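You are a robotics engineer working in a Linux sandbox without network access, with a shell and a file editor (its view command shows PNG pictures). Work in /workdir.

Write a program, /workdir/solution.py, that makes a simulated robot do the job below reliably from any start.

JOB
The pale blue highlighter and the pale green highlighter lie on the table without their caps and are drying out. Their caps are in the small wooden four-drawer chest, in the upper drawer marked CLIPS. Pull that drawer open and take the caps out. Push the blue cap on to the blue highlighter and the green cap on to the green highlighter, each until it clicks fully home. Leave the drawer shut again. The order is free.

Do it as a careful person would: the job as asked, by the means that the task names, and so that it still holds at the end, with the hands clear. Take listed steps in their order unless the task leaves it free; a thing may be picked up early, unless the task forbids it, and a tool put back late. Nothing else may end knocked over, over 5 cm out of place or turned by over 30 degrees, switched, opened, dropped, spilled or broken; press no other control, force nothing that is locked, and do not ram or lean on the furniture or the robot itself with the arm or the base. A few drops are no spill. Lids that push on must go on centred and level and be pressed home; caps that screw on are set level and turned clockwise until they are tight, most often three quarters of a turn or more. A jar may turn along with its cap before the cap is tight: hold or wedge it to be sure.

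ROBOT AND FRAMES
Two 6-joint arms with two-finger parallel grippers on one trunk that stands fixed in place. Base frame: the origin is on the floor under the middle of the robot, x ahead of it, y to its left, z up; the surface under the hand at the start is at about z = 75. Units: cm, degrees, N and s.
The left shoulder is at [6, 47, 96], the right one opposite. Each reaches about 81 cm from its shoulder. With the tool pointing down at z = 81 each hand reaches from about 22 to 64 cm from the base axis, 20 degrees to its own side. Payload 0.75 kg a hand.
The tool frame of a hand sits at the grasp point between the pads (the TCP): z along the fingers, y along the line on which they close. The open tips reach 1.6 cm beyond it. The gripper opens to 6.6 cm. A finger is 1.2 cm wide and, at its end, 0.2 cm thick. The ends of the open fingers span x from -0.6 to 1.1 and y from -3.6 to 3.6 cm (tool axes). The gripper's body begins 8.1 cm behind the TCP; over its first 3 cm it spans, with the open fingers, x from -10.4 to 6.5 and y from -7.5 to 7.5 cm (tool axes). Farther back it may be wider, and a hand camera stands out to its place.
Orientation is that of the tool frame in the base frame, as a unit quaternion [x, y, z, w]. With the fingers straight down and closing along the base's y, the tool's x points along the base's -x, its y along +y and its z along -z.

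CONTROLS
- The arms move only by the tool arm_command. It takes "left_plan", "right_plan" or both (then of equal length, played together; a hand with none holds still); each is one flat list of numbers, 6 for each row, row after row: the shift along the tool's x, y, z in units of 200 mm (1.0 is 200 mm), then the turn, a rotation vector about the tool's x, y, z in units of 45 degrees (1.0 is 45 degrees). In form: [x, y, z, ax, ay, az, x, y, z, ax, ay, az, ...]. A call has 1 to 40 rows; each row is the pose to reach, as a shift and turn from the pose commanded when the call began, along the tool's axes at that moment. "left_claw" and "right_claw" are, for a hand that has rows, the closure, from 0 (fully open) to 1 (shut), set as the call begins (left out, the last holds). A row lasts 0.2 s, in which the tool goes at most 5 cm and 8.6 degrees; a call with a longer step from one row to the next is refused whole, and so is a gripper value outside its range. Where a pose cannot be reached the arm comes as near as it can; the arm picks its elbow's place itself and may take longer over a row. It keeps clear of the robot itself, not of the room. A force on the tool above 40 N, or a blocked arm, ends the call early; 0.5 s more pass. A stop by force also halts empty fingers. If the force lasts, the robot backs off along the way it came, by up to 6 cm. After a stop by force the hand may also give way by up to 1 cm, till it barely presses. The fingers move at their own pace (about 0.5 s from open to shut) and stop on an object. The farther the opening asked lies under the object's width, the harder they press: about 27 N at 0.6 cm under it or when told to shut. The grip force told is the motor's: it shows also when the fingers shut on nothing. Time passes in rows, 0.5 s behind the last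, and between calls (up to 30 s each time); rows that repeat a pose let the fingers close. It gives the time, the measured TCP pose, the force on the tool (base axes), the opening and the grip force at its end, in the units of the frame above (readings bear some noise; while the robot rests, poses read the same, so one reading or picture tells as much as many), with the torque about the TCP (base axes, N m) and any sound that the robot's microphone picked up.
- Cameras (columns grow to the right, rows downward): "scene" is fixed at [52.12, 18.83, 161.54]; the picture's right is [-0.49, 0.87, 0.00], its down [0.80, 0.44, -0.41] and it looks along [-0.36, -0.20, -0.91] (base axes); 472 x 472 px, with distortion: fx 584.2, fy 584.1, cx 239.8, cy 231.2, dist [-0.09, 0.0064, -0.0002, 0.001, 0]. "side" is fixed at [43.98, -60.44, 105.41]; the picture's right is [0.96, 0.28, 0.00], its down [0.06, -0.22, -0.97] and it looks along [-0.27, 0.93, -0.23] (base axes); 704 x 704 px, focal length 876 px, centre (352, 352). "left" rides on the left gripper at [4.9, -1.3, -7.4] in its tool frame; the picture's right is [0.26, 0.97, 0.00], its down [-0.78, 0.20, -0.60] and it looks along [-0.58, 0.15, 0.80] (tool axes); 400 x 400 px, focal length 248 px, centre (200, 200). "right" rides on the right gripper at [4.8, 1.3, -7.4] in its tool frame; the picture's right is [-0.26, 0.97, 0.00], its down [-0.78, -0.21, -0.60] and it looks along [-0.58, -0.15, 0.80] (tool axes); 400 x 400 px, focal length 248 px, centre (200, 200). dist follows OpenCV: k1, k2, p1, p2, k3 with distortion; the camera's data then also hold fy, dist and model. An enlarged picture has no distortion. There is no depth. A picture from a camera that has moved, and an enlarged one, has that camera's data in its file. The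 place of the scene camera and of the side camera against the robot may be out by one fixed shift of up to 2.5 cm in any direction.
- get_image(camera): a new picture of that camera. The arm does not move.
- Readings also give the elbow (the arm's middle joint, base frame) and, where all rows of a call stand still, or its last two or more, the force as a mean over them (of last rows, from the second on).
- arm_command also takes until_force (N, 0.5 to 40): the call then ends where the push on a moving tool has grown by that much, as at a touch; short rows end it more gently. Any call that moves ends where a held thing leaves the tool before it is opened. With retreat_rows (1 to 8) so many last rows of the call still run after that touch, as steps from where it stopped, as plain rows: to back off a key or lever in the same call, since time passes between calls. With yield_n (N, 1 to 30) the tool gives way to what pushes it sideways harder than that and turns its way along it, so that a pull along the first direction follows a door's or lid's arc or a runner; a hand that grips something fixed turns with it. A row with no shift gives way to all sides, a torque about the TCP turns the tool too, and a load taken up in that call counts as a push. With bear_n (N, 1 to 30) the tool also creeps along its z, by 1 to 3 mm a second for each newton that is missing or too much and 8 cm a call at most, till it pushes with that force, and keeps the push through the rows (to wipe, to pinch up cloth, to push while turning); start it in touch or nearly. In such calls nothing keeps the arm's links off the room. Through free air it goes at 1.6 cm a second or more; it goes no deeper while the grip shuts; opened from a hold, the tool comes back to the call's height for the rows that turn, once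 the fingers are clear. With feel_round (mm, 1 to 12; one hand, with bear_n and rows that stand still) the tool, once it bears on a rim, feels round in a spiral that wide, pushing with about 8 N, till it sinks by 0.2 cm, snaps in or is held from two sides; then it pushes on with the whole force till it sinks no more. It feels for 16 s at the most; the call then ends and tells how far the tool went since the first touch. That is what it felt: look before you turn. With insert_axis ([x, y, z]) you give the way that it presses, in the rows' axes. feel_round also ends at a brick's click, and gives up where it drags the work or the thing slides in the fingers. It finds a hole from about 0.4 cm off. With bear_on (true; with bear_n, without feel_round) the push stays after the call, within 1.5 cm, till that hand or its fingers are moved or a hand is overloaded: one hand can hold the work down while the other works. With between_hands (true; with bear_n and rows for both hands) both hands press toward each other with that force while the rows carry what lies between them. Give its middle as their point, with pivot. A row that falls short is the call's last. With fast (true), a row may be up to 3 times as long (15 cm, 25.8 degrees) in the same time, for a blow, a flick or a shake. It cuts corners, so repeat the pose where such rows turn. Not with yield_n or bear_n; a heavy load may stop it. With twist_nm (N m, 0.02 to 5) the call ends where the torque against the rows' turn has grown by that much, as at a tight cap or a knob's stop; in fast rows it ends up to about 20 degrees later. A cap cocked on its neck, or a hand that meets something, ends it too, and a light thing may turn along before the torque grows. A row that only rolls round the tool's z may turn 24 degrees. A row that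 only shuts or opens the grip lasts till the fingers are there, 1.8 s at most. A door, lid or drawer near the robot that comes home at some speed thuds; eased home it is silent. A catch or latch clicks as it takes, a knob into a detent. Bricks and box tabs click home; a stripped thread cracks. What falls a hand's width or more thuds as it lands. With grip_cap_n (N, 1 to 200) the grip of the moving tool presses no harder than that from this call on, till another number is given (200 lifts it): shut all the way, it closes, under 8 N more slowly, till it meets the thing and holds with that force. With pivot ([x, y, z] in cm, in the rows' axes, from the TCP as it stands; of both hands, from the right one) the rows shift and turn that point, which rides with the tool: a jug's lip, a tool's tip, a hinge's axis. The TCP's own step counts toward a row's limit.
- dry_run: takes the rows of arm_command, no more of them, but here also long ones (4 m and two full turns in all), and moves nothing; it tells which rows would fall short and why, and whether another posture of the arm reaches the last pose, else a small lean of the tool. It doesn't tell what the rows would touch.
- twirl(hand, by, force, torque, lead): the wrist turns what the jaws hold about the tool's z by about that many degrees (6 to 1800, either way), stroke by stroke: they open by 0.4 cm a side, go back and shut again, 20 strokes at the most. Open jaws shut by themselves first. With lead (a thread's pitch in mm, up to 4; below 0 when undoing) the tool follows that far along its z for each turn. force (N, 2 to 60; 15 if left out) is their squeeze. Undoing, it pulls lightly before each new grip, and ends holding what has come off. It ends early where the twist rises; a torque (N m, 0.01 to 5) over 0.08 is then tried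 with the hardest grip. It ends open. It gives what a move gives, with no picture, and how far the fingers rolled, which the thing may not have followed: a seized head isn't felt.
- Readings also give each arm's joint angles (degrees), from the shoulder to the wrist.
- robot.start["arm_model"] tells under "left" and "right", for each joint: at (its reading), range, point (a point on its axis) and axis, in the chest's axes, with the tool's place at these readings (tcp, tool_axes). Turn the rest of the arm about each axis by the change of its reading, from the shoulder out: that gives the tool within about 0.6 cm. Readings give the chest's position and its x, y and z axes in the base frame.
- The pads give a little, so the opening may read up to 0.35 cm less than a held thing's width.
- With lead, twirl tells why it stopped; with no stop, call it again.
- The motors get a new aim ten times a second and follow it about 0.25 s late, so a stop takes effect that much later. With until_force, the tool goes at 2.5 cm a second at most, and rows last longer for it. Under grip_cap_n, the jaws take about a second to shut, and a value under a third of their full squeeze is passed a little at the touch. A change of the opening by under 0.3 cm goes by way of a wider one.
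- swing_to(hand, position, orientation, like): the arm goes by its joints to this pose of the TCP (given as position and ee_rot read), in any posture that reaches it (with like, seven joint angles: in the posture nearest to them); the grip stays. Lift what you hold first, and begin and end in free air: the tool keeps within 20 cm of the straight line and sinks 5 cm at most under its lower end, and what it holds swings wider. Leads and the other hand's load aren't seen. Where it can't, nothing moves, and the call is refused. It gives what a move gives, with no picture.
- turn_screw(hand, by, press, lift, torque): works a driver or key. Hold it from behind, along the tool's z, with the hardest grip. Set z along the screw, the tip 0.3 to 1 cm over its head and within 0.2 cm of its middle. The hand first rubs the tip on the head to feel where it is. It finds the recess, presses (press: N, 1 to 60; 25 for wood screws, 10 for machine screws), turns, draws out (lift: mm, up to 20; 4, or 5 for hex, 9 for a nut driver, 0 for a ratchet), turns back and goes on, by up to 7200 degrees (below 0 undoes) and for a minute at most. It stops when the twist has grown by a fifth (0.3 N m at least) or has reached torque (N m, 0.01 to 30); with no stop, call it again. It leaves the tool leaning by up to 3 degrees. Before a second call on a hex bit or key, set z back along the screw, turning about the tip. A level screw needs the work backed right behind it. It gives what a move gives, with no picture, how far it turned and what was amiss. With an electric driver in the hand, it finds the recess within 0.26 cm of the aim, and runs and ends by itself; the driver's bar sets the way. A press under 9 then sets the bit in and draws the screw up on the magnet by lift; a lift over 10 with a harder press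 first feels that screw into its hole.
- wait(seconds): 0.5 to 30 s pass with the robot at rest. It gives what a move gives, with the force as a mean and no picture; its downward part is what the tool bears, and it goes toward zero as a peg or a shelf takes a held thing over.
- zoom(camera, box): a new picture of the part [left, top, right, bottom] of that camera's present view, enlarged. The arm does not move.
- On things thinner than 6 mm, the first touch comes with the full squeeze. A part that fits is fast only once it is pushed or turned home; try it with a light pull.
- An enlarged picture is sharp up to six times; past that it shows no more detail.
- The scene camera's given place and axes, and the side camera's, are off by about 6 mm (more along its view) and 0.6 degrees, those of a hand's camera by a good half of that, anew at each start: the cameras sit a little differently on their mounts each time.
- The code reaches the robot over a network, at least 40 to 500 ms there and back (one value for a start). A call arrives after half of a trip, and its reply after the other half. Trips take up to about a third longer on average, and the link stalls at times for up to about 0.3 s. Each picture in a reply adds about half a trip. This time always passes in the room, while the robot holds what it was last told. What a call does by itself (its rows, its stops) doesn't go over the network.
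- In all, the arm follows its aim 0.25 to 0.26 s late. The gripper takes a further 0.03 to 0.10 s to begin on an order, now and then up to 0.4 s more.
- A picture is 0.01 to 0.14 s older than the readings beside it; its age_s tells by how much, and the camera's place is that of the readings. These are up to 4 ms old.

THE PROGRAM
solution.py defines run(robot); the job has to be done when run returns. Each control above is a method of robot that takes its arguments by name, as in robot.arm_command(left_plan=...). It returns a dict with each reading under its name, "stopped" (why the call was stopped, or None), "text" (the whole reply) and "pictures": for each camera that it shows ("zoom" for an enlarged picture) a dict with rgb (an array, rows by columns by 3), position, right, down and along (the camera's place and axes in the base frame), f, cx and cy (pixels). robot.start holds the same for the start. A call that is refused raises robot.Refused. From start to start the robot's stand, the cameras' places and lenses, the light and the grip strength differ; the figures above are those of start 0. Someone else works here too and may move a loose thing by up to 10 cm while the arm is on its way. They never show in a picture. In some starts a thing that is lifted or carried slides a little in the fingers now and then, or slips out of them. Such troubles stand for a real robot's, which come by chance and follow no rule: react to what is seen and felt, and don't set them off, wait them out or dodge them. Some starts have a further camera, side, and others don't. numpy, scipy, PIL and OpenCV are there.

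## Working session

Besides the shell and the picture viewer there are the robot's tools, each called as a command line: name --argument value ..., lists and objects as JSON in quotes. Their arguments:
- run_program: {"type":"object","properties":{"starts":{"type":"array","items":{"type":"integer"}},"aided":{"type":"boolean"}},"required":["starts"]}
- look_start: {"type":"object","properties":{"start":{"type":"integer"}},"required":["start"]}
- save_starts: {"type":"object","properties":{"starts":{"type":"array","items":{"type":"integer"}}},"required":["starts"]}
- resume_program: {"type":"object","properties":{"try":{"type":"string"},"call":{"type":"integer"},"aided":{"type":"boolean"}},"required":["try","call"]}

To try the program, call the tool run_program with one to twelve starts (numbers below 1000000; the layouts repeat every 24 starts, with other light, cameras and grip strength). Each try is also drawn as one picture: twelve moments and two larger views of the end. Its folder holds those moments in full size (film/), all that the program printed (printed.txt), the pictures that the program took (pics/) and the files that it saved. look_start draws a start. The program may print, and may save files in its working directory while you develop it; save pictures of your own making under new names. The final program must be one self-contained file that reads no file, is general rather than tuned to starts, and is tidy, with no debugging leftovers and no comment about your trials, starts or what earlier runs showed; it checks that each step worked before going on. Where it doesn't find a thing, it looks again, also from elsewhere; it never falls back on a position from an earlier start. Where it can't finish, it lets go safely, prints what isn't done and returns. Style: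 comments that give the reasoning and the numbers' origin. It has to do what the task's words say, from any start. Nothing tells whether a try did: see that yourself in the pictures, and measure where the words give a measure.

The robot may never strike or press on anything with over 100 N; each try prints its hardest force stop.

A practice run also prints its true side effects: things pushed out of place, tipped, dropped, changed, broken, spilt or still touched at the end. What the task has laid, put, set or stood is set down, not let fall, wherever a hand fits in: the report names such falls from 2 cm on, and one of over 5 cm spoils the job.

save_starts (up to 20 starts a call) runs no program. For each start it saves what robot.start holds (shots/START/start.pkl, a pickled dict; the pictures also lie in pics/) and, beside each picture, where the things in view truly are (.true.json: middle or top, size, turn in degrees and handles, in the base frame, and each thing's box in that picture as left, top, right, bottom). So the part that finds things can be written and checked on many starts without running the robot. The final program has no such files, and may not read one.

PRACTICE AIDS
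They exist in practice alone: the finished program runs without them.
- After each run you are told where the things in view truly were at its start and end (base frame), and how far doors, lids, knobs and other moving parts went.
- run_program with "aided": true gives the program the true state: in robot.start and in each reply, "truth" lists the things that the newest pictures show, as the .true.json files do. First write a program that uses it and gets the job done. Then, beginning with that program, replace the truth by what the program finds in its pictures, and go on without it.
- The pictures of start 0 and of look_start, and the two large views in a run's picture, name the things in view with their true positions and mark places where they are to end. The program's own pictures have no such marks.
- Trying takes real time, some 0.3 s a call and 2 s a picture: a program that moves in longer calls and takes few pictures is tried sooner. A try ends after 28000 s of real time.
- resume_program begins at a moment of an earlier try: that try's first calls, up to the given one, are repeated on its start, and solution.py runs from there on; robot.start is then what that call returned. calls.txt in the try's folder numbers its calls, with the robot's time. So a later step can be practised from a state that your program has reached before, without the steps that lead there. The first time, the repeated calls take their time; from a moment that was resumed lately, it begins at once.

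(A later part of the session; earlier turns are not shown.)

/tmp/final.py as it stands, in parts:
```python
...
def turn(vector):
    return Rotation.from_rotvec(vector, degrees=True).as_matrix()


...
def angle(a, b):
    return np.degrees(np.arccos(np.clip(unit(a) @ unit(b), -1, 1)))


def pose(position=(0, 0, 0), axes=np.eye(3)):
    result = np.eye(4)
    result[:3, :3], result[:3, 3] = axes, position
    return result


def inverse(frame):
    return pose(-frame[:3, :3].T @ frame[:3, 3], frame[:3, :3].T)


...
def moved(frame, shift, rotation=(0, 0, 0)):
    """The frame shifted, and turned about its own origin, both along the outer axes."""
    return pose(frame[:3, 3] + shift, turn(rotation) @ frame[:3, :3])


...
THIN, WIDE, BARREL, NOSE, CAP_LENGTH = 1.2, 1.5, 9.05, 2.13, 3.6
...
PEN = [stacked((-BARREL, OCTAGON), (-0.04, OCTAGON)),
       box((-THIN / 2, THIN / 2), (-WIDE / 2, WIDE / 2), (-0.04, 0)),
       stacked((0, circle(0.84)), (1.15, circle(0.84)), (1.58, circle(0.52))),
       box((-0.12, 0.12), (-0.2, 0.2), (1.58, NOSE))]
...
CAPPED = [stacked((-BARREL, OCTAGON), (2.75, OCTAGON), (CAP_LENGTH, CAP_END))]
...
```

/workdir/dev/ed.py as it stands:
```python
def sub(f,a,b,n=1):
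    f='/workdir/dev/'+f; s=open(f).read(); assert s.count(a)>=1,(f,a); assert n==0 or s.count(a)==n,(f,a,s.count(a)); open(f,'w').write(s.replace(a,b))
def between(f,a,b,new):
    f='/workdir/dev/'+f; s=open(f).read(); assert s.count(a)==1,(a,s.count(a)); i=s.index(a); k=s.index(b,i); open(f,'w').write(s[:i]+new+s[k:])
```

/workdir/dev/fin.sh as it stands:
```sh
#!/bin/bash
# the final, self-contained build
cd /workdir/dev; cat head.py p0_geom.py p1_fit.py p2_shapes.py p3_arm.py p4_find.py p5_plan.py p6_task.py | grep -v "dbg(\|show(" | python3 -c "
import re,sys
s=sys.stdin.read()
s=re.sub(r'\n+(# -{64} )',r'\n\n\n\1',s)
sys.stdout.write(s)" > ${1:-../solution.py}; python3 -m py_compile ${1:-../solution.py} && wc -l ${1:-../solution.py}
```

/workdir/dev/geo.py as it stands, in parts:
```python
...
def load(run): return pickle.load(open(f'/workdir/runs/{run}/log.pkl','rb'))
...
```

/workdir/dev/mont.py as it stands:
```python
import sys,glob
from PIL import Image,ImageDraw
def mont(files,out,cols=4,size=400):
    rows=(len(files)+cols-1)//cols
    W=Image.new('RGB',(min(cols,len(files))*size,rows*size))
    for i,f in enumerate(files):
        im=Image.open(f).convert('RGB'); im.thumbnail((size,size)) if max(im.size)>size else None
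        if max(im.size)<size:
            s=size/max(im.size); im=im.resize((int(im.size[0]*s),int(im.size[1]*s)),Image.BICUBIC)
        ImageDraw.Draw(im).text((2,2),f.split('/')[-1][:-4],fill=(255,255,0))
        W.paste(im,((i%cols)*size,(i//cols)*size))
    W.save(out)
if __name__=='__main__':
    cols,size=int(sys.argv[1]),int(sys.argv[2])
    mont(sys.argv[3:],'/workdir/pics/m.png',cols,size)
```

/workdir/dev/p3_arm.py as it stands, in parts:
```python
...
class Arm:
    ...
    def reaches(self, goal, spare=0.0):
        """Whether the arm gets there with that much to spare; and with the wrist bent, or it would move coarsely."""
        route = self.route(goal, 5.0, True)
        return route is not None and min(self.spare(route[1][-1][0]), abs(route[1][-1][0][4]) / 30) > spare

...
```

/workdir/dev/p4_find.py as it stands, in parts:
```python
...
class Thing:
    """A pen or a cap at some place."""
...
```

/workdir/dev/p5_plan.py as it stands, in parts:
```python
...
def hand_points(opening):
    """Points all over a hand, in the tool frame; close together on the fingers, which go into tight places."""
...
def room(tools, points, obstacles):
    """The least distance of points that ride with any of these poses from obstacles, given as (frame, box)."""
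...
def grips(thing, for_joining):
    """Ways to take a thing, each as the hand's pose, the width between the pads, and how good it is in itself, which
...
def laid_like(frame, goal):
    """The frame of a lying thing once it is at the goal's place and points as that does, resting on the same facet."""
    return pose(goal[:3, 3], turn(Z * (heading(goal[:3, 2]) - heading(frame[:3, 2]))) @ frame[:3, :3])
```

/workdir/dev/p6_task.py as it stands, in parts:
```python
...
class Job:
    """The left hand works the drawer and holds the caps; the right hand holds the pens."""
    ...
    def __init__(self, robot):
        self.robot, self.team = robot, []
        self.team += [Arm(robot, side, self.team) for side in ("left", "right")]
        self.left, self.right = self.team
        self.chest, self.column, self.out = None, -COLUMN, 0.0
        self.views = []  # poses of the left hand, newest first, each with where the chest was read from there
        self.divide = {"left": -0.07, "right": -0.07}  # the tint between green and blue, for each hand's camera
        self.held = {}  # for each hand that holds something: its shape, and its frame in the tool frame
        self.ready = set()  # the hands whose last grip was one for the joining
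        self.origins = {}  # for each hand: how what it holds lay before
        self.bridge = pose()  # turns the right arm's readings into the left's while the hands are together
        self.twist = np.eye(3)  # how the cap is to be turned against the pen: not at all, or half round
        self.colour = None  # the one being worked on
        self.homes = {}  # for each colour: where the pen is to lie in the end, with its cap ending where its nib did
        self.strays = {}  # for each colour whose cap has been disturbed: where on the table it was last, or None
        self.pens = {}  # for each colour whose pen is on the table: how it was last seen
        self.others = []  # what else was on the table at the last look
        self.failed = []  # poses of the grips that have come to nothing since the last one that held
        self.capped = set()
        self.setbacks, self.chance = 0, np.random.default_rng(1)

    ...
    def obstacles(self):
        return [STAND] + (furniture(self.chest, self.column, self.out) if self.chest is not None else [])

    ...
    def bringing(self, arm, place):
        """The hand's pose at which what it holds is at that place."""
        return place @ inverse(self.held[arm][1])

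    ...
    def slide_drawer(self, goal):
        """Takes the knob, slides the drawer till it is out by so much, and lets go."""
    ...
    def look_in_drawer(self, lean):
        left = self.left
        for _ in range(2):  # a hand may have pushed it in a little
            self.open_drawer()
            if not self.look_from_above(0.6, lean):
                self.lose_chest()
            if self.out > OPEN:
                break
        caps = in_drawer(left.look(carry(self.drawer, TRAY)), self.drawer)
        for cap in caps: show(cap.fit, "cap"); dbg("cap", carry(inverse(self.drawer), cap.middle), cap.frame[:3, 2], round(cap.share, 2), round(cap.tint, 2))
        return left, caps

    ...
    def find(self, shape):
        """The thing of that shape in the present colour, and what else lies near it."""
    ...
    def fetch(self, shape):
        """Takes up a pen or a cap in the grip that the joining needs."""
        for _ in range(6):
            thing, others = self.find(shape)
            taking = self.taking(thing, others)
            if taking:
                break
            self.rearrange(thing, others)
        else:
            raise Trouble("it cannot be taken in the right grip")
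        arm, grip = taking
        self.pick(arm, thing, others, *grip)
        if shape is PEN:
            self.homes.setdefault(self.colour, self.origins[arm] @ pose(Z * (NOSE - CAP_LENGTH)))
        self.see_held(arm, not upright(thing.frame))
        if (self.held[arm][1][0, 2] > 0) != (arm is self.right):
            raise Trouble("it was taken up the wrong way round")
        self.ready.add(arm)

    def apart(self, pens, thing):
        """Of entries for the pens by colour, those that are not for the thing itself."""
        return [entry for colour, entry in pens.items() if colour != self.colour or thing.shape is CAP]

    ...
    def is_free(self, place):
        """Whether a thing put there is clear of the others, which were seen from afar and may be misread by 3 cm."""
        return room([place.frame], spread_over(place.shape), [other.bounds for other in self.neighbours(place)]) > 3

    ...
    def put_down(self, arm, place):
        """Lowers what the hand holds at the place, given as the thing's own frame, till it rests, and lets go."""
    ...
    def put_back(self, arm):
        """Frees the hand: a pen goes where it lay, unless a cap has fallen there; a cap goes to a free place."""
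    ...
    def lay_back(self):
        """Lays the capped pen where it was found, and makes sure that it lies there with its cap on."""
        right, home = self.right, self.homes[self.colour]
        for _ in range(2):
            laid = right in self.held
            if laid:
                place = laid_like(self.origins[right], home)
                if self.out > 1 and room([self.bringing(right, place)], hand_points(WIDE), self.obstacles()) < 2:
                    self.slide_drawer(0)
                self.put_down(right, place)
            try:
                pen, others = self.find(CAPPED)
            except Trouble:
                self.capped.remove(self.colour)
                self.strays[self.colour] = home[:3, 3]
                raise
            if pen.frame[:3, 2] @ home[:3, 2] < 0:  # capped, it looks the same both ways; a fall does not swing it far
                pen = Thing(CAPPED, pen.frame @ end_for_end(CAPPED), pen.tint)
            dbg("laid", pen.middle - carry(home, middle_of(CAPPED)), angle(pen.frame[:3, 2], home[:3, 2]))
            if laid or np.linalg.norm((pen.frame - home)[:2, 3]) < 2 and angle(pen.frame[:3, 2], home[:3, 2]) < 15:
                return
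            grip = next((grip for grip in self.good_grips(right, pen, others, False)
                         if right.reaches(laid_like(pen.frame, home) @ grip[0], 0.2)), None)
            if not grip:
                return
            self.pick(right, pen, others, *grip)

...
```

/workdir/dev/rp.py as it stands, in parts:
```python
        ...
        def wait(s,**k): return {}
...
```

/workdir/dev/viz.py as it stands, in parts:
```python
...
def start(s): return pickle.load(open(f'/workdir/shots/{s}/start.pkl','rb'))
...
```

```bash
cd /workdir && sed -n 286,335p runs/045_start1020/calls.txt | tr '\n' ';'; echo; cat runs/045_start1020/pics/340_zoom.json | head -c 600; echo; grep -n "def laid_like" -A14 solution.py; cat dev/p5_plan.py
```

```text
286 426.6 s wait;287 428.4 s arm_command;288 429.5 s wait;289 429.5 s zoom;290 429.7 s zoom;291 432.4 s zoom;292 433.2 s zoom;293 436.0 s zoom;294 436.2 s zoom;295 442.0 s arm_command;296 443.1 s wait;297 444.9 s arm_command;298 446.4 s arm_command;299 452.9 s arm_command;300 455.1 s arm_command;301 456.2 s wait;302 456.3 s zoom;303 460.1 s arm_command;304 461.1 s arm_command;305 462.1 s arm_command;306 463.1 s arm_command;307 464.0 s arm_command;308 464.8 s arm_command;309 466.4 s arm_command;310 468.2 s arm_command;311 470.2 s arm_command;312 471.3 s wait;313 471.4 s get_image;314 477.9 s arm_command;315 479.0 s wait;316 479.1 s get_image;317 480.9 s arm_command;318 482.0 s wait;319 482.1 s get_image;320 483.8 s arm_command;321 484.9 s wait;322 484.9 s get_image;323 486.4 s arm_command;324 487.5 s wait;325 487.6 s get_image;326 489.5 s arm_command;327 493.7 s arm_command;328 497.6 s arm_command;329 498.4 s arm_command;330 501.1 s arm_command;331 502.6 s arm_command;332 503.7 s wait;333 503.8 s get_image;
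{"position": [43.82, -9.13, 87.71], "right": [0.9637, -0.0644, -0.2593], "down": [-0.0232, -0.987, 0.1589], "along": [-0.2662, -0.1472, -0.9526], "f": 416.4, "cx": 237.0, "cy": 336.1, "age_s": 0.053}
1048:def laid_like(frame, goal):
1049-    """The frame of a lying thing once it is at the goal's place and points as that does, resting on the same facet."""
1050-    return pose(goal[:3, 3], turn(Z * (heading(goal[:3, 2]) - heading(frame[:3, 2]))) @ frame[:3, :3])
1051-
1052-
1053-# ---------------------------------------------------------------- the job
1054-
1055-COLOURS = ("blue", "green")
1056-OPEN = TRAVEL - 0.7  # with the drawer out by less, the chest leaves no room for a finger behind the caps
1057-END_GRIP = tips_at(Z * 2.3, turn(X * 180) @ turn(-Y * 20))  # on a cap, a centimetre short of the other hand's fingers
1058-END_OPENING = WIDE + 1.9  # nearly a centimetre of play on each side
1059-SHARED = np.array([33, -6, TABLE])  # both arms reach here, and the right one with some choice of grips
1060-
1061-
1062-class Job:


# ---------------------------------------------------------------- room for the hands

BODY = box((-10.4, 6.5), (-7.5, 7.5), (-11.1, -8.1))  # the gripper's body, as the robot's data give it
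CAMERA = box((3, 7), (-3, 3), (-9.4, -5.6))
WRIST = box((-4.5, 4.5), (-4.5, 4.5), (-26, -11))
FINGERS = box((-2.2, 2.2), (-3.5, 3.5), (-8.1, -2.5)), box((-1, 1.5), (-2, 2), (-2.5, 1.6))  # holding a pen or cap
STAND = pose(), box((-50, 17.5), (-100, 100), (0, 85))  # the plate that bears the arms, and 1.5 cm for their error


def spread_over(shape, count=5):
    return box(*np.linspace(np.vstack(shape).min(0), np.vstack(shape).max(0), count).T)


def hand_points(opening):
    """Points all over a hand, in the tool frame; close together on the fingers, which go into tight places."""
    points = [spread_over([BODY], 6), spread_over([CAMERA], 3), spread_over([WRIST], 4)]
    for part in fingers(opening):
        for solid in part:
            levels = solid.reshape(-1, 4, 3)
            rings = np.concatenate([np.linspace(a, b, 8) for a, b in zip(levels, levels[1:])])
            points += [rings.reshape(-1, 3), (rings[:, 1] + rings[:, 3]) / 2]
    return np.vstack(points)


def room(tools, points, obstacles):
    """The least distance of points that ride with any of these poses from obstacles, given as (frame, box)."""
    points, least = np.vstack([carry(tool, points) for tool in tools]), np.inf
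    for frame, solid in obstacles:
        local = carry(inverse(frame), points)
        beyond = np.maximum(solid.min(0) - local, local - solid.max(0))
        least = min(least, (np.linalg.norm(np.maximum(beyond, 0), axis=1) + np.minimum(beyond.max(1), 0)).min())
    return least


def hand_boxes(tool):
    return [(tool, part) for part in (BODY, CAMERA, WRIST, *FINGERS)]


def furniture(chest, column, out):
    """The chest and its drawer, as obstacles."""
    lower_knobs, knob = box((-2, 0), (-7, 7), (2.5, 4)), box((-2, 0), (-0.75, 0.75), (9.7, 11.3))
    on_top = box((2, 15), (-12.5, 12.5), (0, 17.5)), box((4.3, 15), (-12.5, 12.5), (0, 21))  # for what stands there
    walls = [box((0, 12), (5.1 * side, 5.5 * side), (7.8, 13.5)) for side in (-1, 1)]
    underside = box((0, 12), (-5.5, 5.5), (7.4, 7.6))  # not the floor itself, which the soft arm may brush
    drawer = chest @ pose((-out, column, 0))
    return ([(chest, part) for part in (CHEST, lower_knobs, *on_top)]
            + [(drawer, part) for part in (FRONT, knob, underside, *walls)])


def table(height):
    return pose(), box((-100, 200), (-200, 200), (0, height))


def tips_at(point, axes):
    return pose(point - axes @ TIP, axes)


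def vantage(arm, target, distance, axes):
    """The pose from which the camera sees the target at that distance, just over the gap between the fingers."""
    camera = arm.mount[:3, 3]
    return pose(target - axes @ (camera + distance * unit(TIP + X - camera)), axes)


def grips(thing, for_joining):
    """Ways to take a thing, each as the hand's pose, the width between the pads, and how good it is in itself, which
    is reckoned in cm of room that it is worth."""
    frame = thing.frame
    if upright(frame):
        for spin, lean, roll in box(range(0, 360, 90), (20, 15, 25), (0, -6, 6, -10, 10, -14, 14, -18, 18)):
            axes = frame[:3, :3] @ turn(X * 180 * (frame[2, 2] > 0)) @ turn(Z * spin)
            # Held a little off its middle, a cap close to a wall leaves the fingers more room. So does a roll, but
            # then the pads swing the cap's foot over the floor as they shut.
            tool = tips_at(thing.middle + 0.15 * axes[:, 0], axes @ turn(X * roll) @ turn(-Y * lean))
            worth = 0.2 * tool[1, 0] - 0.2 * (spin % 180 > 0) - 0.02 * abs(roll) - 0.004 * abs(lean - 20)
            yield tool, THIN if spin % 180 else WIDE, worth
        return
    # For the joining, the end that is to meet the other hand goes to the camera's side of the fingers, where it can
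    # be seen, and the hand leans away from it, so that the two cameras stay apart.
    short, rolls = thing.shape is CAP, (0, -10, 10, -20, 20)
    if for_joining:
        spots, spins, leans = (0.7 if short else -1.6,), (0,), (30, 20)
    else:
        spots = middle_of(thing.shape)[2] + np.array([0] if short else [0, -3.2, 3])
        spins, leans, rolls = (0, 180), (0, 15, -15, 30, -30), rolls + (-30, 30)
        if short:  # in the drawer the hand must keep square; it takes a cap by its ends, or askew for the pads to turn
            spins = [spin + skew for spin in spins for skew in (0, 90, -15, 15, -30, 30)]
    for (spin, lean, roll), spot in product(box(spins, leans, rolls), spots):
        axes = turn(Z * (heading(frame[:3, 2]) + spin)) @ turn(X * roll) @ turn(-Y * lean) @ turn(X * 180)
        sine, cosine = np.abs(turn(Z * spin)[[1, 0], 0])
        width = CAP_LENGTH if cosine < 0.5 else (WIDE + 1.2 * sine) / cosine  # a finger is 1.2 cm wide
        worth = -0.01 * abs(roll) - 0.004 * abs(lean - leans[0]) - 0.4 * sine - 0.05 * abs(spot - spots[0])
        yield tips_at(carry(frame, Z * spot) - Z * 0.3, axes), width, worth


def way_up(tool):
    """The way on which a hand comes and leaves: leaning as it does itself, and so clear of a wall beyond its tips."""
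    across = unit(tool[:3, 0] * (1, 1, 0))
    return unit(Z - 0.7 * (tool[:3, 2] @ across) * across)


def squared(frame):
    """A thing's frame in the tool's, once the shut pads have centred it and turned its flats parallel to them."""
    normals = np.array([frame[:3, :3] @ turn(Z * facet)[:, 0] for facet in FACETS] + [frame[:3, 2]])
    across = normals[np.abs(normals[:, 1]).argmax()]
    across = across * np.sign(across[1])
    middle = carry(frame, Z * carry(inverse(frame), TIP)[2])
    return pose(middle * (1, 0, 1), turn(unit(np.cross(across, Y) + 1e-9) * angle(across, Y))) @ pose(-middle) @ frame


def laid_like(frame, goal):
    """The frame of a lying thing once it is at the goal's place and points as that does, resting on the same facet."""
    return pose(goal[:3, 3], turn(Z * (heading(goal[:3, 2]) - heading(frame[:3, 2]))) @ frame[:3, :3])
```

```bash
cd /workdir && cat > dev/stub_lay.py <<'EOF'
import numpy as np
from scipy.spatial.transform import Rotation
SHIFT = (-0.3, 1.4)
def run(robot):
    axes = Rotation.from_quat(robot.wait(seconds=0.5)["right_ee_rot"]).as_matrix()
    def go(shift, n, **more):
        rows = [v for k in range(1, n + 1) for v in [*(axes.T @ np.array(shift, float) * k / n / 20), 0, 0, 0]]
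        return robot.arm_command(right_plan=[float(v) for v in rows], **more)
    go((*SHIFT, 0), 6); go((0, 0, -4.0), 14); go((0, 0, 0), 5, right_claw=0.58); go((0, 0, 9), 6)
    for thing in robot.get_image(camera="right").get("truth", []):
        if "highlighter" in thing["name"]:
            print(thing["name"], thing["centre"])
EOF
cp dev/stub_lay.py solution.py
```

```text
(no output)
```

resume_program --try "045_start1020" --call 302 --aided true

```text
start 1020: the program ran to its end; ended at 466 s after 6 calls; force stops 0; side effects: highlighter green was pushed out of place; picture: runs/047_start1020/film.png
truly, at the start (base frame, cm): clips drawer middle [49.7, 10.7, 85.0], slid to 0.03 (shut 0.0, open 11.0); highlighter middle [38.0, -9.3, 75.6], turned -90.0 degrees; highlighter middle [48.0, -9.3, 75.6], turned -90.0 degrees; dial middle [51.0, 22.2, 94.8], turned to 0.0 degrees (shut 0.0, open 355.0); trinket dish middle [51.0, 11.8, 91.2], turned -90.0 degrees; timer middle [51.0, 22.2, 91.7], turned -90.0 degrees; tapes drawer middle [49.7, 22.9, 85.0], slid to 0.04 (shut 0.0, open 11.0); desk chest middle [51.0, 16.7, 82.5], turned -90.0 degrees; badges drawer middle [49.8, 10.6, 77.8], slid to 0.0 (shut 0.0, open 11.0); erasers drawer middle [49.8, 22.8, 77.8], slid to 0.0 (shut 0.0, open 11.0); tape dispenser middle [71.0, 16.5, 78.6], turned -4.0 degrees; bird bookmark middle [65.2, -6.5, 76.5], turned -90.0 degrees; zebra bookmark middle [63.3, -12.1, 76.5], turned -90.0 degrees; rubber stamp middle [60.0, 49.0, 78.9], turned -90.0 degrees
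truly, at the end (base frame, cm): clips drawer middle [38.8, 10.7, 85.0], slid to 10.9 (shut 0.0, open 11.0); highlighter middle [38.1, -10.3, 75.6], turned 0.0 degrees; highlighter middle [41.3, -10.1, 75.6], turned 12.0 degrees; highlighter cap middle [40.2, -4.8, 75.6], turned 12.0 degrees; highlighter cap middle [38.0, -4.9, 75.6], turned 1.0 degrees; dial middle [50.9, 22.3, 94.8], turned to 0.0 degrees (shut 0.0, open 355.0); trinket dish middle [50.9, 11.8, 91.2], turned -90.0 degrees; timer middle [50.9, 22.3, 91.7], turned -90.0 degrees; tapes drawer middle [49.7, 22.9, 85.0], slid to 0.04 (shut 0.0, open 11.0); badges drawer middle [49.7, 10.7, 77.8], slid to 0.0 (shut 0.0, open 11.0); zebra bookmark middle [63.3, -12.1, 76.5], turned -90.0 degrees; desk chest middle [50.9, 16.8, 82.5], turned -90.0 degrees; bird bookmark middle [65.2, -6.5, 76.5], turned -90.0 degrees; erasers drawer middle [49.8, 22.9, 77.8], slid to 0.0 (shut 0.0, open 11.0); wrapped notebook middle [67.4, -10.1, 75.8], turned -90.0 degrees; wrapped craft mat middle [63.1, -23.9, 75.1], turned -91.0 degrees
truly, parts that move: clips drawer slides from 0 (shut) to 110 (open) mm: 0.3 at the start, 0.3 to 110 on the way, 109 at the end; dial turns from 0 (shut) to 355 (open) degrees: 0 at the start, 0 to 0 on the way, 0 at the end; tapes drawer slides from 0 (shut) to 110 (open) mm: 0.4 at the start, 0.4 to 0.4 on the way, 0.4 at the end; badges drawer slides from 0 (shut) to 110 (open) mm: 0 at the start, 0 to 0 on the way, 0 at the end; erasers drawer slides from 0 (shut) to 110 (open) mm: 0 at the start, 0 to 0 on the way, 0 at the end
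highlighter [38.1, -10.3, 75.6]
highlighter [41.3, -10.1, 75.6]
highlighter cap [40.2, -4.8, 75.6]
highlighter cap [38.0, -4.9, 75.6]
```

```bash
cd /workdir && cp dev/cand_045.py solution.py
```

```text
(no output)
```

```bash
cd /workdir && sed 's/^SHIFT = .*/SHIFT = (6.2, 1.8)/' dev/stub_lay.py > solution.py; sed -n 135,172p runs/036_start1003/calls.txt | tr '\n' ';'
```

```text
135 187.1 s arm_command;136 188.2 s wait;137 188.2 s zoom;138 188.3 s zoom;139 190.4 s arm_command;140 191.5 s wait;141 193.2 s arm_command;142 194.8 s arm_command;143 196.2 s arm_command;144 202.9 s arm_command;145 203.9 s arm_command;146 206.1 s arm_command;147 207.2 s wait;148 207.2 s zoom;149 211.5 s arm_command;150 212.5 s arm_command;151 213.4 s arm_command;152 214.5 s arm_command;153 215.5 s arm_command;154 216.2 s arm_command;155 219.0 s arm_command;156 220.8 s arm_command;157 222.9 s arm_command;158 224.0 s wait;159 224.1 s get_image;160 228.8 s arm_command;161 229.8 s wait;162 229.9 s get_image;163 235.1 s arm_command;164 236.2 s wait;165 236.2 s get_image;166 237.6 s zoom;167 239.4 s arm_command;168 240.4 s wait;169 240.5 s zoom;170 242.1 s arm_command;171 243.2 s wait;172 243.2 s zoom;
```

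resume_program --try "045_start1020" --call 302 --aided true

```text
start 1020: the program ran to its end; ended at 466 s after 6 calls; force stops 0; side effects: none; picture: runs/048_start1020/film.png
truly, at the start (base frame, cm): clips drawer middle [49.7, 10.7, 85.0], slid to 0.03 (shut 0.0, open 11.0); highlighter middle [38.0, -9.3, 75.6], turned -90.0 degrees; highlighter middle [48.0, -9.3, 75.6], turned -90.0 degrees; dial middle [51.0, 22.2, 94.8], turned to 0.0 degrees (shut 0.0, open 355.0); trinket dish middle [51.0, 11.8, 91.2], turned -90.0 degrees; timer middle [51.0, 22.2, 91.7], turned -90.0 degrees; tapes drawer middle [49.7, 22.9, 85.0], slid to 0.04 (shut 0.0, open 11.0); desk chest middle [51.0, 16.7, 82.5], turned -90.0 degrees; badges drawer middle [49.8, 10.6, 77.8], slid to 0.0 (shut 0.0, open 11.0); erasers drawer middle [49.8, 22.8, 77.8], slid to 0.0 (shut 0.0, open 11.0); tape dispenser middle [71.0, 16.5, 78.6], turned -4.0 degrees; bird bookmark middle [65.2, -6.5, 76.5], turned -90.0 degrees; zebra bookmark middle [63.3, -12.1, 76.5], turned -90.0 degrees; rubber stamp middle [60.0, 49.0, 78.9], turned -90.0 degrees
truly, at the end (base frame, cm): clips drawer middle [38.8, 10.7, 85.0], slid to 10.9 (shut 0.0, open 11.0); highlighter middle [38.3, -10.4, 75.6], turned -1.0 degrees; highlighter middle [47.6, -9.7, 75.6], turned 12.0 degrees; highlighter cap middle [46.4, -4.5, 75.6], turned 13.0 degrees; highlighter cap middle [38.4, -5.0, 75.6], turned -1.0 degrees; zebra bookmark middle [63.3, -12.1, 76.5], turned -90.0 degrees; dial middle [50.9, 22.3, 94.8], turned to 0.0 degrees (shut 0.0, open 355.0); trinket dish middle [50.9, 11.8, 91.2], turned -90.0 degrees; timer middle [50.9, 22.3, 91.7], turned -90.0 degrees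; bird bookmark middle [65.2, -6.5, 76.5], turned -90.0 degrees; badges drawer middle [49.7, 10.7, 77.8], slid to 0.0 (shut 0.0, open 11.0); wrapped notebook middle [67.4, -10.1, 75.8], turned -90.0 degrees; tapes drawer middle [49.7, 22.9, 85.0], slid to 0.04 (shut 0.0, open 11.0); wrapped craft mat middle [63.1, -23.9, 75.1], turned -91.0 degrees; glitter pen middle [66.8, -19.2, 75.6], turned 180.0 degrees; desk chest middle [50.9, 16.8, 82.5], turned -90.0 degrees
truly, parts that move: clips drawer slides from 0 (shut) to 110 (open) mm: 0.3 at the start, 0.3 to 109 on the way, 109 at the end; dial turns from 0 (shut) to 355 (open) degrees: 0 at the start, 0 to 0 on the way, 0 at the end; tapes drawer slides from 0 (shut) to 110 (open) mm: 0.4 at the start, 0.4 to 0.4 on the way, 0.4 at the end; badges drawer slides from 0 (shut) to 110 (open) mm: 0 at the start, 0 to 0 on the way, 0 at the end; erasers drawer slides from 0 (shut) to 110 (open) mm: 0 at the start, 0 to 0 on the way, 0 at the end
highlighter [38.3, -10.4, 75.6]
highlighter [47.6, -9.7, 75.6]
highlighter cap [46.4, -4.5, 75.6]
highlighter cap [38.4, -5.0, 75.6]
```

```bash
cd /workdir && cp dev/cand_045.py solution.py
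```

```text
(no output)
```

```bash
cd /workdir && sed 's/^SHIFT = .*/SHIFT = (5.8, 9.0)/' dev/stub_lay.py > solution.py
```

```text
(no output)
```

resume_program --try "036_start1003" --call 148 --aided true

```text
start 1003: the program ran to its end; ended at 218 s after 6 calls; force stops 0; side effects: none; picture: runs/049_start1003/film.png
truly, at the start (base frame, cm): clips drawer middle [44.8, 10.6, 85.0], slid to 0.03 (shut 0.0, open 11.0); highlighter middle [33.0, -9.4, 75.6], turned -90.0 degrees; highlighter middle [43.0, -9.4, 75.6], turned -90.0 degrees; dial middle [46.0, 22.2, 94.8], turned to 0.0 degrees (shut 0.0, open 355.0); timer middle [46.0, 22.2, 91.7], turned -90.0 degrees; trinket dish middle [46.0, 11.7, 91.2], turned -90.0 degrees; tapes drawer middle [44.8, 22.8, 85.0], slid to 0.04 (shut 0.0, open 11.0); desk chest middle [46.0, 16.7, 82.5], turned -90.0 degrees; erasers drawer middle [44.8, 22.8, 77.8], slid to 0.0 (shut 0.0, open 11.0); badges drawer middle [44.8, 10.6, 77.8], slid to 0.0 (shut 0.0, open 11.0); zebra bookmark middle [58.3, -12.2, 76.5], turned -90.0 degrees; bird bookmark middle [60.2, -6.6, 76.5], turned -90.0 degrees; wrapped notebook middle [62.4, -10.1, 75.8], turned -90.0 degrees; wrapped craft mat middle [58.1, -23.9, 75.1], turned -91.0 degrees; glitter pen middle [61.8, -19.2, 75.6], turned 180.0 degrees; tape dispenser middle [66.0, 16.5, 78.6], turned -4.0 degrees
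truly, at the end (base frame, cm): clips drawer middle [33.9, 10.6, 85.0], slid to 10.86 (shut 0.0, open 11.0); highlighter middle [33.2, -9.8, 75.6], turned 0.0 degrees; highlighter middle [43.0, -9.4, 75.6], turned -90.0 degrees; highlighter cap middle [33.2, -4.4, 75.6], turned 0.0 degrees; highlighter cap middle [35.1, 6.5, 85.0], turned -90.0 degrees; trinket dish middle [46.0, 11.7, 91.2], turned -90.0 degrees; dial middle [46.0, 22.2, 94.8], turned to 0.0 degrees (shut 0.0, open 355.0); timer middle [46.0, 22.2, 91.7], turned -90.0 degrees; tapes drawer middle [44.8, 22.8, 85.0], slid to 0.04 (shut 0.0, open 11.0); desk chest middle [46.0, 16.7, 82.5], turned -90.0 degrees; badges drawer middle [44.8, 10.6, 77.8], slid to 0.0 (shut 0.0, open 11.0); erasers drawer middle [44.8, 22.8, 77.8], slid to 0.0 (shut 0.0, open 11.0); zebra bookmark middle [58.3, -12.2, 76.5], turned -90.0 degrees; bird bookmark middle [60.2, -6.6, 76.5], turned -90.0 degrees; wrapped craft mat middle [58.1, -23.9, 75.1], turned -91.0 degrees; wrapped notebook middle [62.4, -10.1, 75.8], turned -90.0 degrees
truly, parts that move: clips drawer slides from 0 (shut) to 110 (open) mm: 0.3 at the start, -0 to 108.6 on the way, 108.6 at the end; dial turns from 0 (shut) to 355 (open) degrees: 0 at the start, 0 to 0 on the way, 0 at the end; tapes drawer slides from 0 (shut) to 110 (open) mm: 0.4 at the start, 0.4 to 0.4 on the way, 0.4 at the end; erasers drawer slides from 0 (shut) to 110 (open) mm: 0 at the start, 0 to 0 on the way, 0 at the end; badges drawer slides from 0 (shut) to 110 (open) mm: 0 at the start, 0 to 0 on the way, 0 at the end
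highlighter [33.2, -9.8, 75.6]
highlighter [43.0, -9.4, 75.6]
highlighter cap [33.2, -4.4, 75.6]
```

```bash
cd /workdir && cp dev/cand_045.py solution.py
```

```text
(no output)
```

```bash
cd /workdir/dev && python3 - <<'EOF'
from ed import *
sub("p6_task.py", """        self.homes = {}  # for each colour: where the pen is to lie in the end, with its cap ending where its nib did
""", """        self.firsts = {}  # for each colour: the pen as it was first found
        self.homes = {}  # for each colour: where the pen is to lie in the end
""")
sub("p6_task.py", """            thing, others = self.find(shape)
            taking = self.taking(thing, others)
""", """            thing, others = self.find(shape)
            if shape is PEN:
                self.firsts.setdefault(self.colour, thing)
            taking = self.taking(thing, others)
""")
sub("p6_task.py", """            self.homes.setdefault(self.colour, self.origins[arm] @ pose(Z * (NOSE - CAP_LENGTH)))
""", """            self.homes.setdefault(self.colour, self.home_for(thing, self.origins[arm]))
""")
sub("p6_task.py", """    def apart(self, pens, thing):""", """    def home_for(self, pen, origin):
        \"\"\"The place for a pen that was seen so from afar and taken up at the origin: where it was first found, if that
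        is still free. Its cap is to end where its nib did.\"\"\"
        first = self.firsts[self.colour]
        # Someone may have moved it by 10 cm; a first find that differs by much more was something else.
        same = np.linalg.norm(first.middle - pen.middle) < 15 and first.frame[:3, 2] @ pen.frame[:3, 2] > 0
        if same and self.is_free(first):  # from afar, both places were misread alike
            origin = laid_like(pen.frame, origin) @ inverse(pen.frame) @ first.frame
        dbg("home", same, first.middle - pen.middle, origin[:3, 3], origin[:3, 2])
        return origin @ pose(Z * (NOSE - CAP_LENGTH))

    def apart(self, pens, thing):""")
sub("p6_task.py", '"""Lays the capped pen where it was found, and makes sure', '"""Lays the capped pen at its place, and makes sure')
EOF
cat > t102.py <<'EOF'
# are all joining grips reachable at the pens' first places?
import pickle,glob,numpy as np,importlib.util,subprocess
subprocess.run(['/workdir/dev/fin.sh','/tmp/cand.py'])
sp=importlib.util.spec_from_file_location('S','/tmp/cand.py'); S=importlib.util.module_from_spec(sp); sp.loader.exec_module(S)
class R: start=pickle.load(open(sorted(glob.glob('/workdir/shots/*/start.pkl'))[0],'rb'))
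j=S.Job(R())
for x,y in ((28,-9.4),(33,-4.3),(33,-14.4),(43,-4.3),(43,-14.4),(48,-9.3),(38,-9.4)):
    for dx,dy in ((0,0),(2,3),(-2,3)):
        fr=S.pose((x+dx,y+2+dy,75.6),S.turn(S.Z*90)@S.turn(S.Y*90))
        out=''
        for tool,w,worth in S.grips(S.Thing(S.PEN,fr),True):
            out+='X.'[int(j.right.reaches(tool) and j.right.reaches(S.moved(tool,S.Z*3.5)))]
        print(x+dx,y+dy,out)
EOF
python3 t102.py; cat p4_find.py | sed -n 1,75p
```

```text
2004 /tmp/cand.py
28 -9.4 .X.X....X.
30 -6.4 ...X....X.
26 -6.4 .X.X....X.
33 -4.3 ...X....X.
35 -1.2999999999999998 ..........
31 -1.2999999999999998 ...X....X.
33 -14.4 ...X....X.
35 -11.4 ...X......
31 -11.4 ...X....X.
43 -4.3 ..........
45 -1.2999999999999998 ....X....X
41 -1.2999999999999998 ..........
43 -14.4 ..........
45 -11.4 ..........
41 -11.4 ..........
48 -9.3 ..........
50 -6.300000000000001 ....X..X.X
46 -6.300000000000001 ..........
38 -9.4 ...X......
40 -6.4 ..........
36 -6.4 ...X......


# ---------------------------------------------------------------- finding the chest

def spot_chest(picture):
    """The chest's frame, roughly, where the picture best matches a wooden front with four paper labels; or None."""
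    wood = [(0, y, z) for y in (-11.5, -10, -2, 0, 2, 10, 11.5) for z in np.arange(1, 14.1, 1.45)]
    wood += [(0, side * COLUMN + y, LABEL_Z - row + z) for side in (-1, 1) for row in (0, ROW)
             for y in (-2, 2) for z in (-4.5, -1.7, 1.5)]
    labels = [label.mean(0) + (0, y, 0) for label in LABELS for y in np.linspace(-2, 2, 7)]
    beside = [(0, y, z) for y in (-13.7, 13.7) for z in range(0, 13, 2)] + [(-1, y, -0.7) for y in range(-12, 13, 2)]
    points = np.vstack([wood, labels, beside])
    pattern = np.repeat([1.0, 0.3, 0.0], [len(wood), len(labels), len(beside)])  # how wood-coloured each is
    image = woodness(cv2.GaussianBlur(picture.rgb, (0, 0), 2.5))
    hidden = picture.mask(picture.hidden, 4)
    ahead = box(np.arange(6, 40, 1.0), np.arange(-22, 22, 0.8), TABLE + np.arange(-4, 4.1))  # what the view takes in
    places = picture.frame[:3, 3] * (1, 1, 0) + ahead
    best, found = 0.62, None
    for yaw in (-20, -10, 0, 10, 20):
        pixels = picture.project(places[:, None] + points @ turn(Z * yaw).T)
        column, row = np.clip(pixels, 0, picture.size - 1).astype(int).transpose(2, 0, 1)
        score = correlation(image[row, column], pattern, picture.inside(pixels) & ~hidden[row, column])
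        if score.max() > best:
            best, found = score.max(), pose(places[score.argmax()], turn(Z * yaw))
    return found


def correlation(values, pattern, seen):
    """Of each row of values with the pattern, over the part seen, and marked down where that part is small."""
    count = seen.sum(-1, keepdims=True) + 1e-6
    a, b = ((v - (v * seen).sum(-1, keepdims=True) / count) * seen for v in (values, pattern))
    return (a * b).sum(-1) / np.sqrt((a * a).sum(-1) * (b * b).sum(-1) + 1e-6) * seen.mean(-1) ** 0.4


def paper(rgb):
    """Paper against wood, with the lettering (strokes of under 9 px) filled in."""
    return cv2.morphologyEx(blueness(rgb), cv2.MORPH_CLOSE, np.ones((9, 9), np.uint8))


def chest_sights(picture, chest, column, out):
    """Sights of the labels and outlines that move with the drawer, and of those that stay with the chest."""
    drawer = chest @ pose((-out, column, 0))
    hidden = [carry(chest, box((0, 17), (-14, 14), (15, 20)))]  # the top has no outline against the table
    if carry(inverse(drawer), picture.frame[:3, 3])[0] < -4:
        moving, fixed = [Sight(picture, [LABEL + Z * LABEL_Z], paper, 0.03)], []
    else:  # from above, the label is seen edgewise, but the drawer's rims and the front edge of the top show well
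        between = picture.without([carry(chest, TOP), carry(drawer, FRONT)])
        moving = [Sight(between, RIMS, brightness, 0.01)] if out > 1 else []
        fixed = [Sight(picture.without([carry(chest, TOP * (1.1, 1.1, 1) + X)]), [TOP], brightness, 0.01)]
    if out > 1:
        hidden.append(carry(drawer, box((0, out), (-6.3, 6.3), (7.2, 15))))
        moving.append(Sight(picture.without([carry(chest, CHEST)]), [FRONT, TRAY], woodness, 0.015))
    rest = picture.without(hidden)
    labels = [label for label in LABELS if not np.allclose(label.mean(0)[1:], (column, LABEL_Z))]
    fixed += [Sight(rest, [label], paper, 0.03) for label in labels]
    return moving, fixed + [Sight(rest, [CHEST], woodness, 0.012)]


def fit_chest(picture, chest, column, out, play):
    """The fit of the chest, with its frame last and with how far the upper drawer in that column stands out (.out).

    The chest is believed to be there, give or take 0.9 cm, and the drawer to be out by so much, give or take play.
    """
    knob = pose((0, 0, KNOB_Z))
    for slack in (0.9, 0.4):  # twice, since what hides what depends on the place
        moving, fixed = chest_sights(picture, chest, column, out)
        start, believed = chest @ pose((-out, column, KNOB_Z)), out

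        def place(x):
            drawer = nudged(start, x) @ inverse(knob)
            return [drawer] * len(moving) + [drawer @ pose((believed + x[6], -column, 0))] * len(fixed)

        fit = Fit(moving + fixed, place, [2, 2, 2, 5, 5, 5, play], narrowing(picture, start[:3, 3], slack))
        chest, out = fit.frames[-1], out + fit.x[6]
    # The drawer is what the hand goes for, so a good fit of all the rest must not make up for a bad one of it.
```

```bash
cd /workdir && python3 dev/laid.py 045; for s in 1012 1013 1021 1023; do echo == $s; grep -v "zoom$\|wait$\|arm_command$\|get_image$" runs/045_start$s/calls.txt; done
```

```text
== 1012
== 1013
215 335.4 s swing_to
216 336.1 s swing_to
== 1021
181 269.4 s swing_to
182 270.3 s swing_to
== 1023
99 164.0 s swing_to
100 164.9 s swing_to
```

View /workdir/pics/m.png

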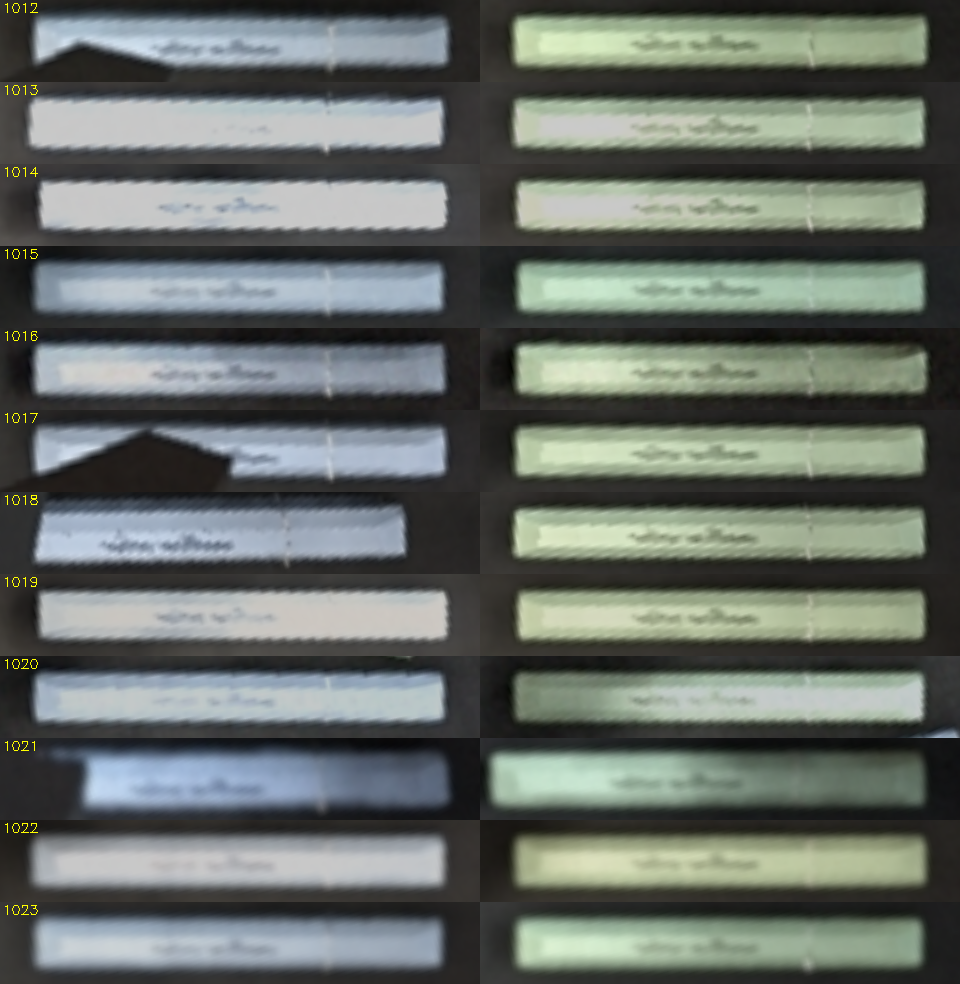

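```bash
cd /workdir/dev && python3 - <<'EOF'
from ed import *
between("p6_task.py", """        for _ in range(2):
            laid = right in self.held""", """            try:
                pen, others = self.find(CAPPED)""", """        for last in False, True:
            place = laid_like(self.origins[right], home)
            laid = right in self.held and right.reaches(self.bringing(right, place))
            if laid:
                if self.out > 1 and room([self.bringing(right, place)], hand_points(WIDE), self.obstacles()) < 2:
                    self.slide_drawer(0)
                self.put_down(right, place)
            self.put_back(right)  # to be taken anew, if this grip does not get there
""")
sub("p6_task.py", """            if laid or np.linalg.norm((pen.frame - home)[:2, 3]) < 2 and angle(pen.frame[:3, 2], home[:3, 2]) < 15:
                return
""", """            there = np.linalg.norm((pen.frame - home)[:2, 3]) < 2 and angle(pen.frame[:3, 2], home[:3, 2]) < 15
            if laid or there or last:
                return
""")
EOF
grep -n "def lay_back" -A36 p6_task.py; cd ..; ls runs/045_start1023/pics | grep png | sed -n 34,50p | tr '\n' ' '; echo; sed -n 84,101p runs/045_start1023/calls.txt | tr '\n' ';'; echo;  ls runs/045_start1013/pics | grep png | sed -n 84,106p | tr '\n' ' '; echo; sed -n 198,217p runs/045_start1013/calls.txt | tr '\n' ';'; echo; ls runs/045_start1021/pics | grep png | sed -n 66,86p | tr '\n' ' '; sed -n 168,190p runs/045_start1021/calls.txt | tr '\n' ';'
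```

```text
898:    def lay_back(self):
899-        """Lays the capped pen at its place, and makes sure that it lies there with its cap on."""
900-        right, home = self.right, self.homes[self.colour]
901-        for last in False, True:
902-            place = laid_like(self.origins[right], home)
903-            laid = right in self.held and right.reaches(self.bringing(right, place))
904-            if laid:
905-                if self.out > 1 and room([self.bringing(right, place)], hand_points(WIDE), self.obstacles()) < 2:
906-                    self.slide_drawer(0)
907-                self.put_down(right, place)
908-            self.put_back(right)  # to be taken anew, if this grip does not get there
909-            try:
910-                pen, others = self.find(CAPPED)
911-            except Trouble:
912-                self.capped.remove(self.colour)
913-                self.strays[self.colour] = home[:3, 3]
914-                raise
915-            if pen.frame[:3, 2] @ home[:3, 2] < 0:  # capped, it looks the same both ways; a fall does not swing it far
916-                pen = Thing(CAPPED, pen.frame @ end_for_end(CAPPED), pen.tint)
917-            dbg("laid", pen.middle - carry(home, middle_of(CAPPED)), angle(pen.frame[:3, 2], home[:3, 2]))
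918-            there = np.linalg.norm((pen.frame - home)[:2, 3]) < 2 and angle(pen.frame[:3, 2], home[:3, 2]) < 15
919-            if laid or there or last:
920-                return
921-            grip = next((grip for grip in self.good_grips(right, pen, others, False)
922-                         if right.reaches(laid_like(pen.frame, home) @ grip[0], 0.2)), None)
923-            if not grip:
924-                return
925-            self.pick(right, pen, others, *grip)
926-
927-    def do_pen(self):
928-        left, right = self.team
929-        self.check_hands()
930-        if self.setbacks % 4 == 3:  # the grips themselves may be at fault
931-            self.ready.clear()
932-        while self.colour not in self.capped:
933-            for arm in set(self.held) - self.ready:
934-                self.put_back(arm)
103_zoom.png 109_zoom.png 110_zoom.png 111_zoom.png 115_zoom.png 116_zoom.png 124_zoom.png 125_zoom.png 126_zoom.png 131_zoom.png 132_zoom.png 136_zoom.png 137_zoom.png 140_zoom.png 141_zoom.png 144_zoom.png 145_zoom.png 
84 115.5 s arm_command;85 116.6 s wait;86 116.6 s zoom;87 120.9 s arm_command;88 122.3 s arm_command;89 129.5 s arm_command;90 130.6 s wait;91 130.7 s zoom;92 131.7 s zoom;93 134.8 s zoom;94 151.9 s arm_command;95 152.9 s wait;96 153.0 s zoom;97 153.2 s zoom;98 163.2 s arm_command;99 164.0 s swing_to;100 164.9 s swing_to;101 167.2 s arm_command;
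260_zoom.png 261_zoom.png 264_zoom.png 265_zoom.png 268_zoom.png 269_zoom.png 272_zoom.png 273_zoom.png 277_zoom.png 278_zoom.png 283_zoom.png 284_zoom.png 287_zoom.png 288_zoom.png 291_zoom.png 292_zoom.png 302_zoom.png 303_zoom.png 304_zoom.png 305_zoom.png 306_zoom.png 307_zoom.png 317_zoom.png 
198 309.4 s arm_command;199 310.4 s wait;200 310.5 s zoom;201 310.6 s zoom;202 318.2 s arm_command;203 319.2 s wait;204 319.3 s zoom;205 319.4 s zoom;206 323.5 s arm_command;207 324.5 s wait;208 324.6 s zoom;209 324.7 s zoom;210 328.6 s arm_command;211 329.7 s wait;212 329.7 s zoom;213 329.8 s zoom;214 334.6 s arm_command;215 335.4 s swing_to;216 336.1 s swing_to;217 338.1 s arm_command;
219_right.png 222_right.png 226_right.png 227_zoom.png 230_zoom.png 233_zoom.png 236_zoom.png 239_zoom.png 244_zoom.png 247_left.png 248_zoom.png 250_zoom.png 253_zoom.png 256_zoom.png 259_zoom.png 262_zoom.png 266_zoom.png 269_zoom.png 273_zoom.png 279_zoom.png 280_zoom.png 168 256.9 s arm_command;169 258.1 s wait;170 258.3 s zoom;171 259.5 s arm_command;172 260.7 s wait;173 260.9 s zoom;174 262.1 s arm_command;175 263.3 s wait;176 263.5 s zoom;177 265.5 s arm_command;178 267.0 s arm_command;179 268.2 s wait;180 268.4 s zoom;181 269.4 s swing_to;182 270.3 s swing_to;183 272.8 s arm_command;184 274.0 s wait;185 274.1 s get_image;186 277.7 s arm_command;187 278.9 s wait;188 279.1 s get_image;189 283.1 s arm_command;190 284.2 s wait;
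```

```bash
cd /workdir && P=runs/045_start1023/pics; Q=runs/045_start1013/pics; ls $Q | grep png | sed -n 72,84p | tr '\n' ' '; python3 dev/mont.py 4 400 $P/111_zoom.png $P/115_zoom.png $P/116_zoom.png $P/126_zoom.png $(ls $Q/*.png | sed -n 74,81p)
```

```text
229_zoom.png 233_zoom.png 234_zoom.png 237_zoom.png 238_zoom.png 241_zoom.png 242_zoom.png 246_zoom.png 247_zoom.png 254_zoom.png 255_zoom.png 256_zoom.png 260_zoom.png 
```

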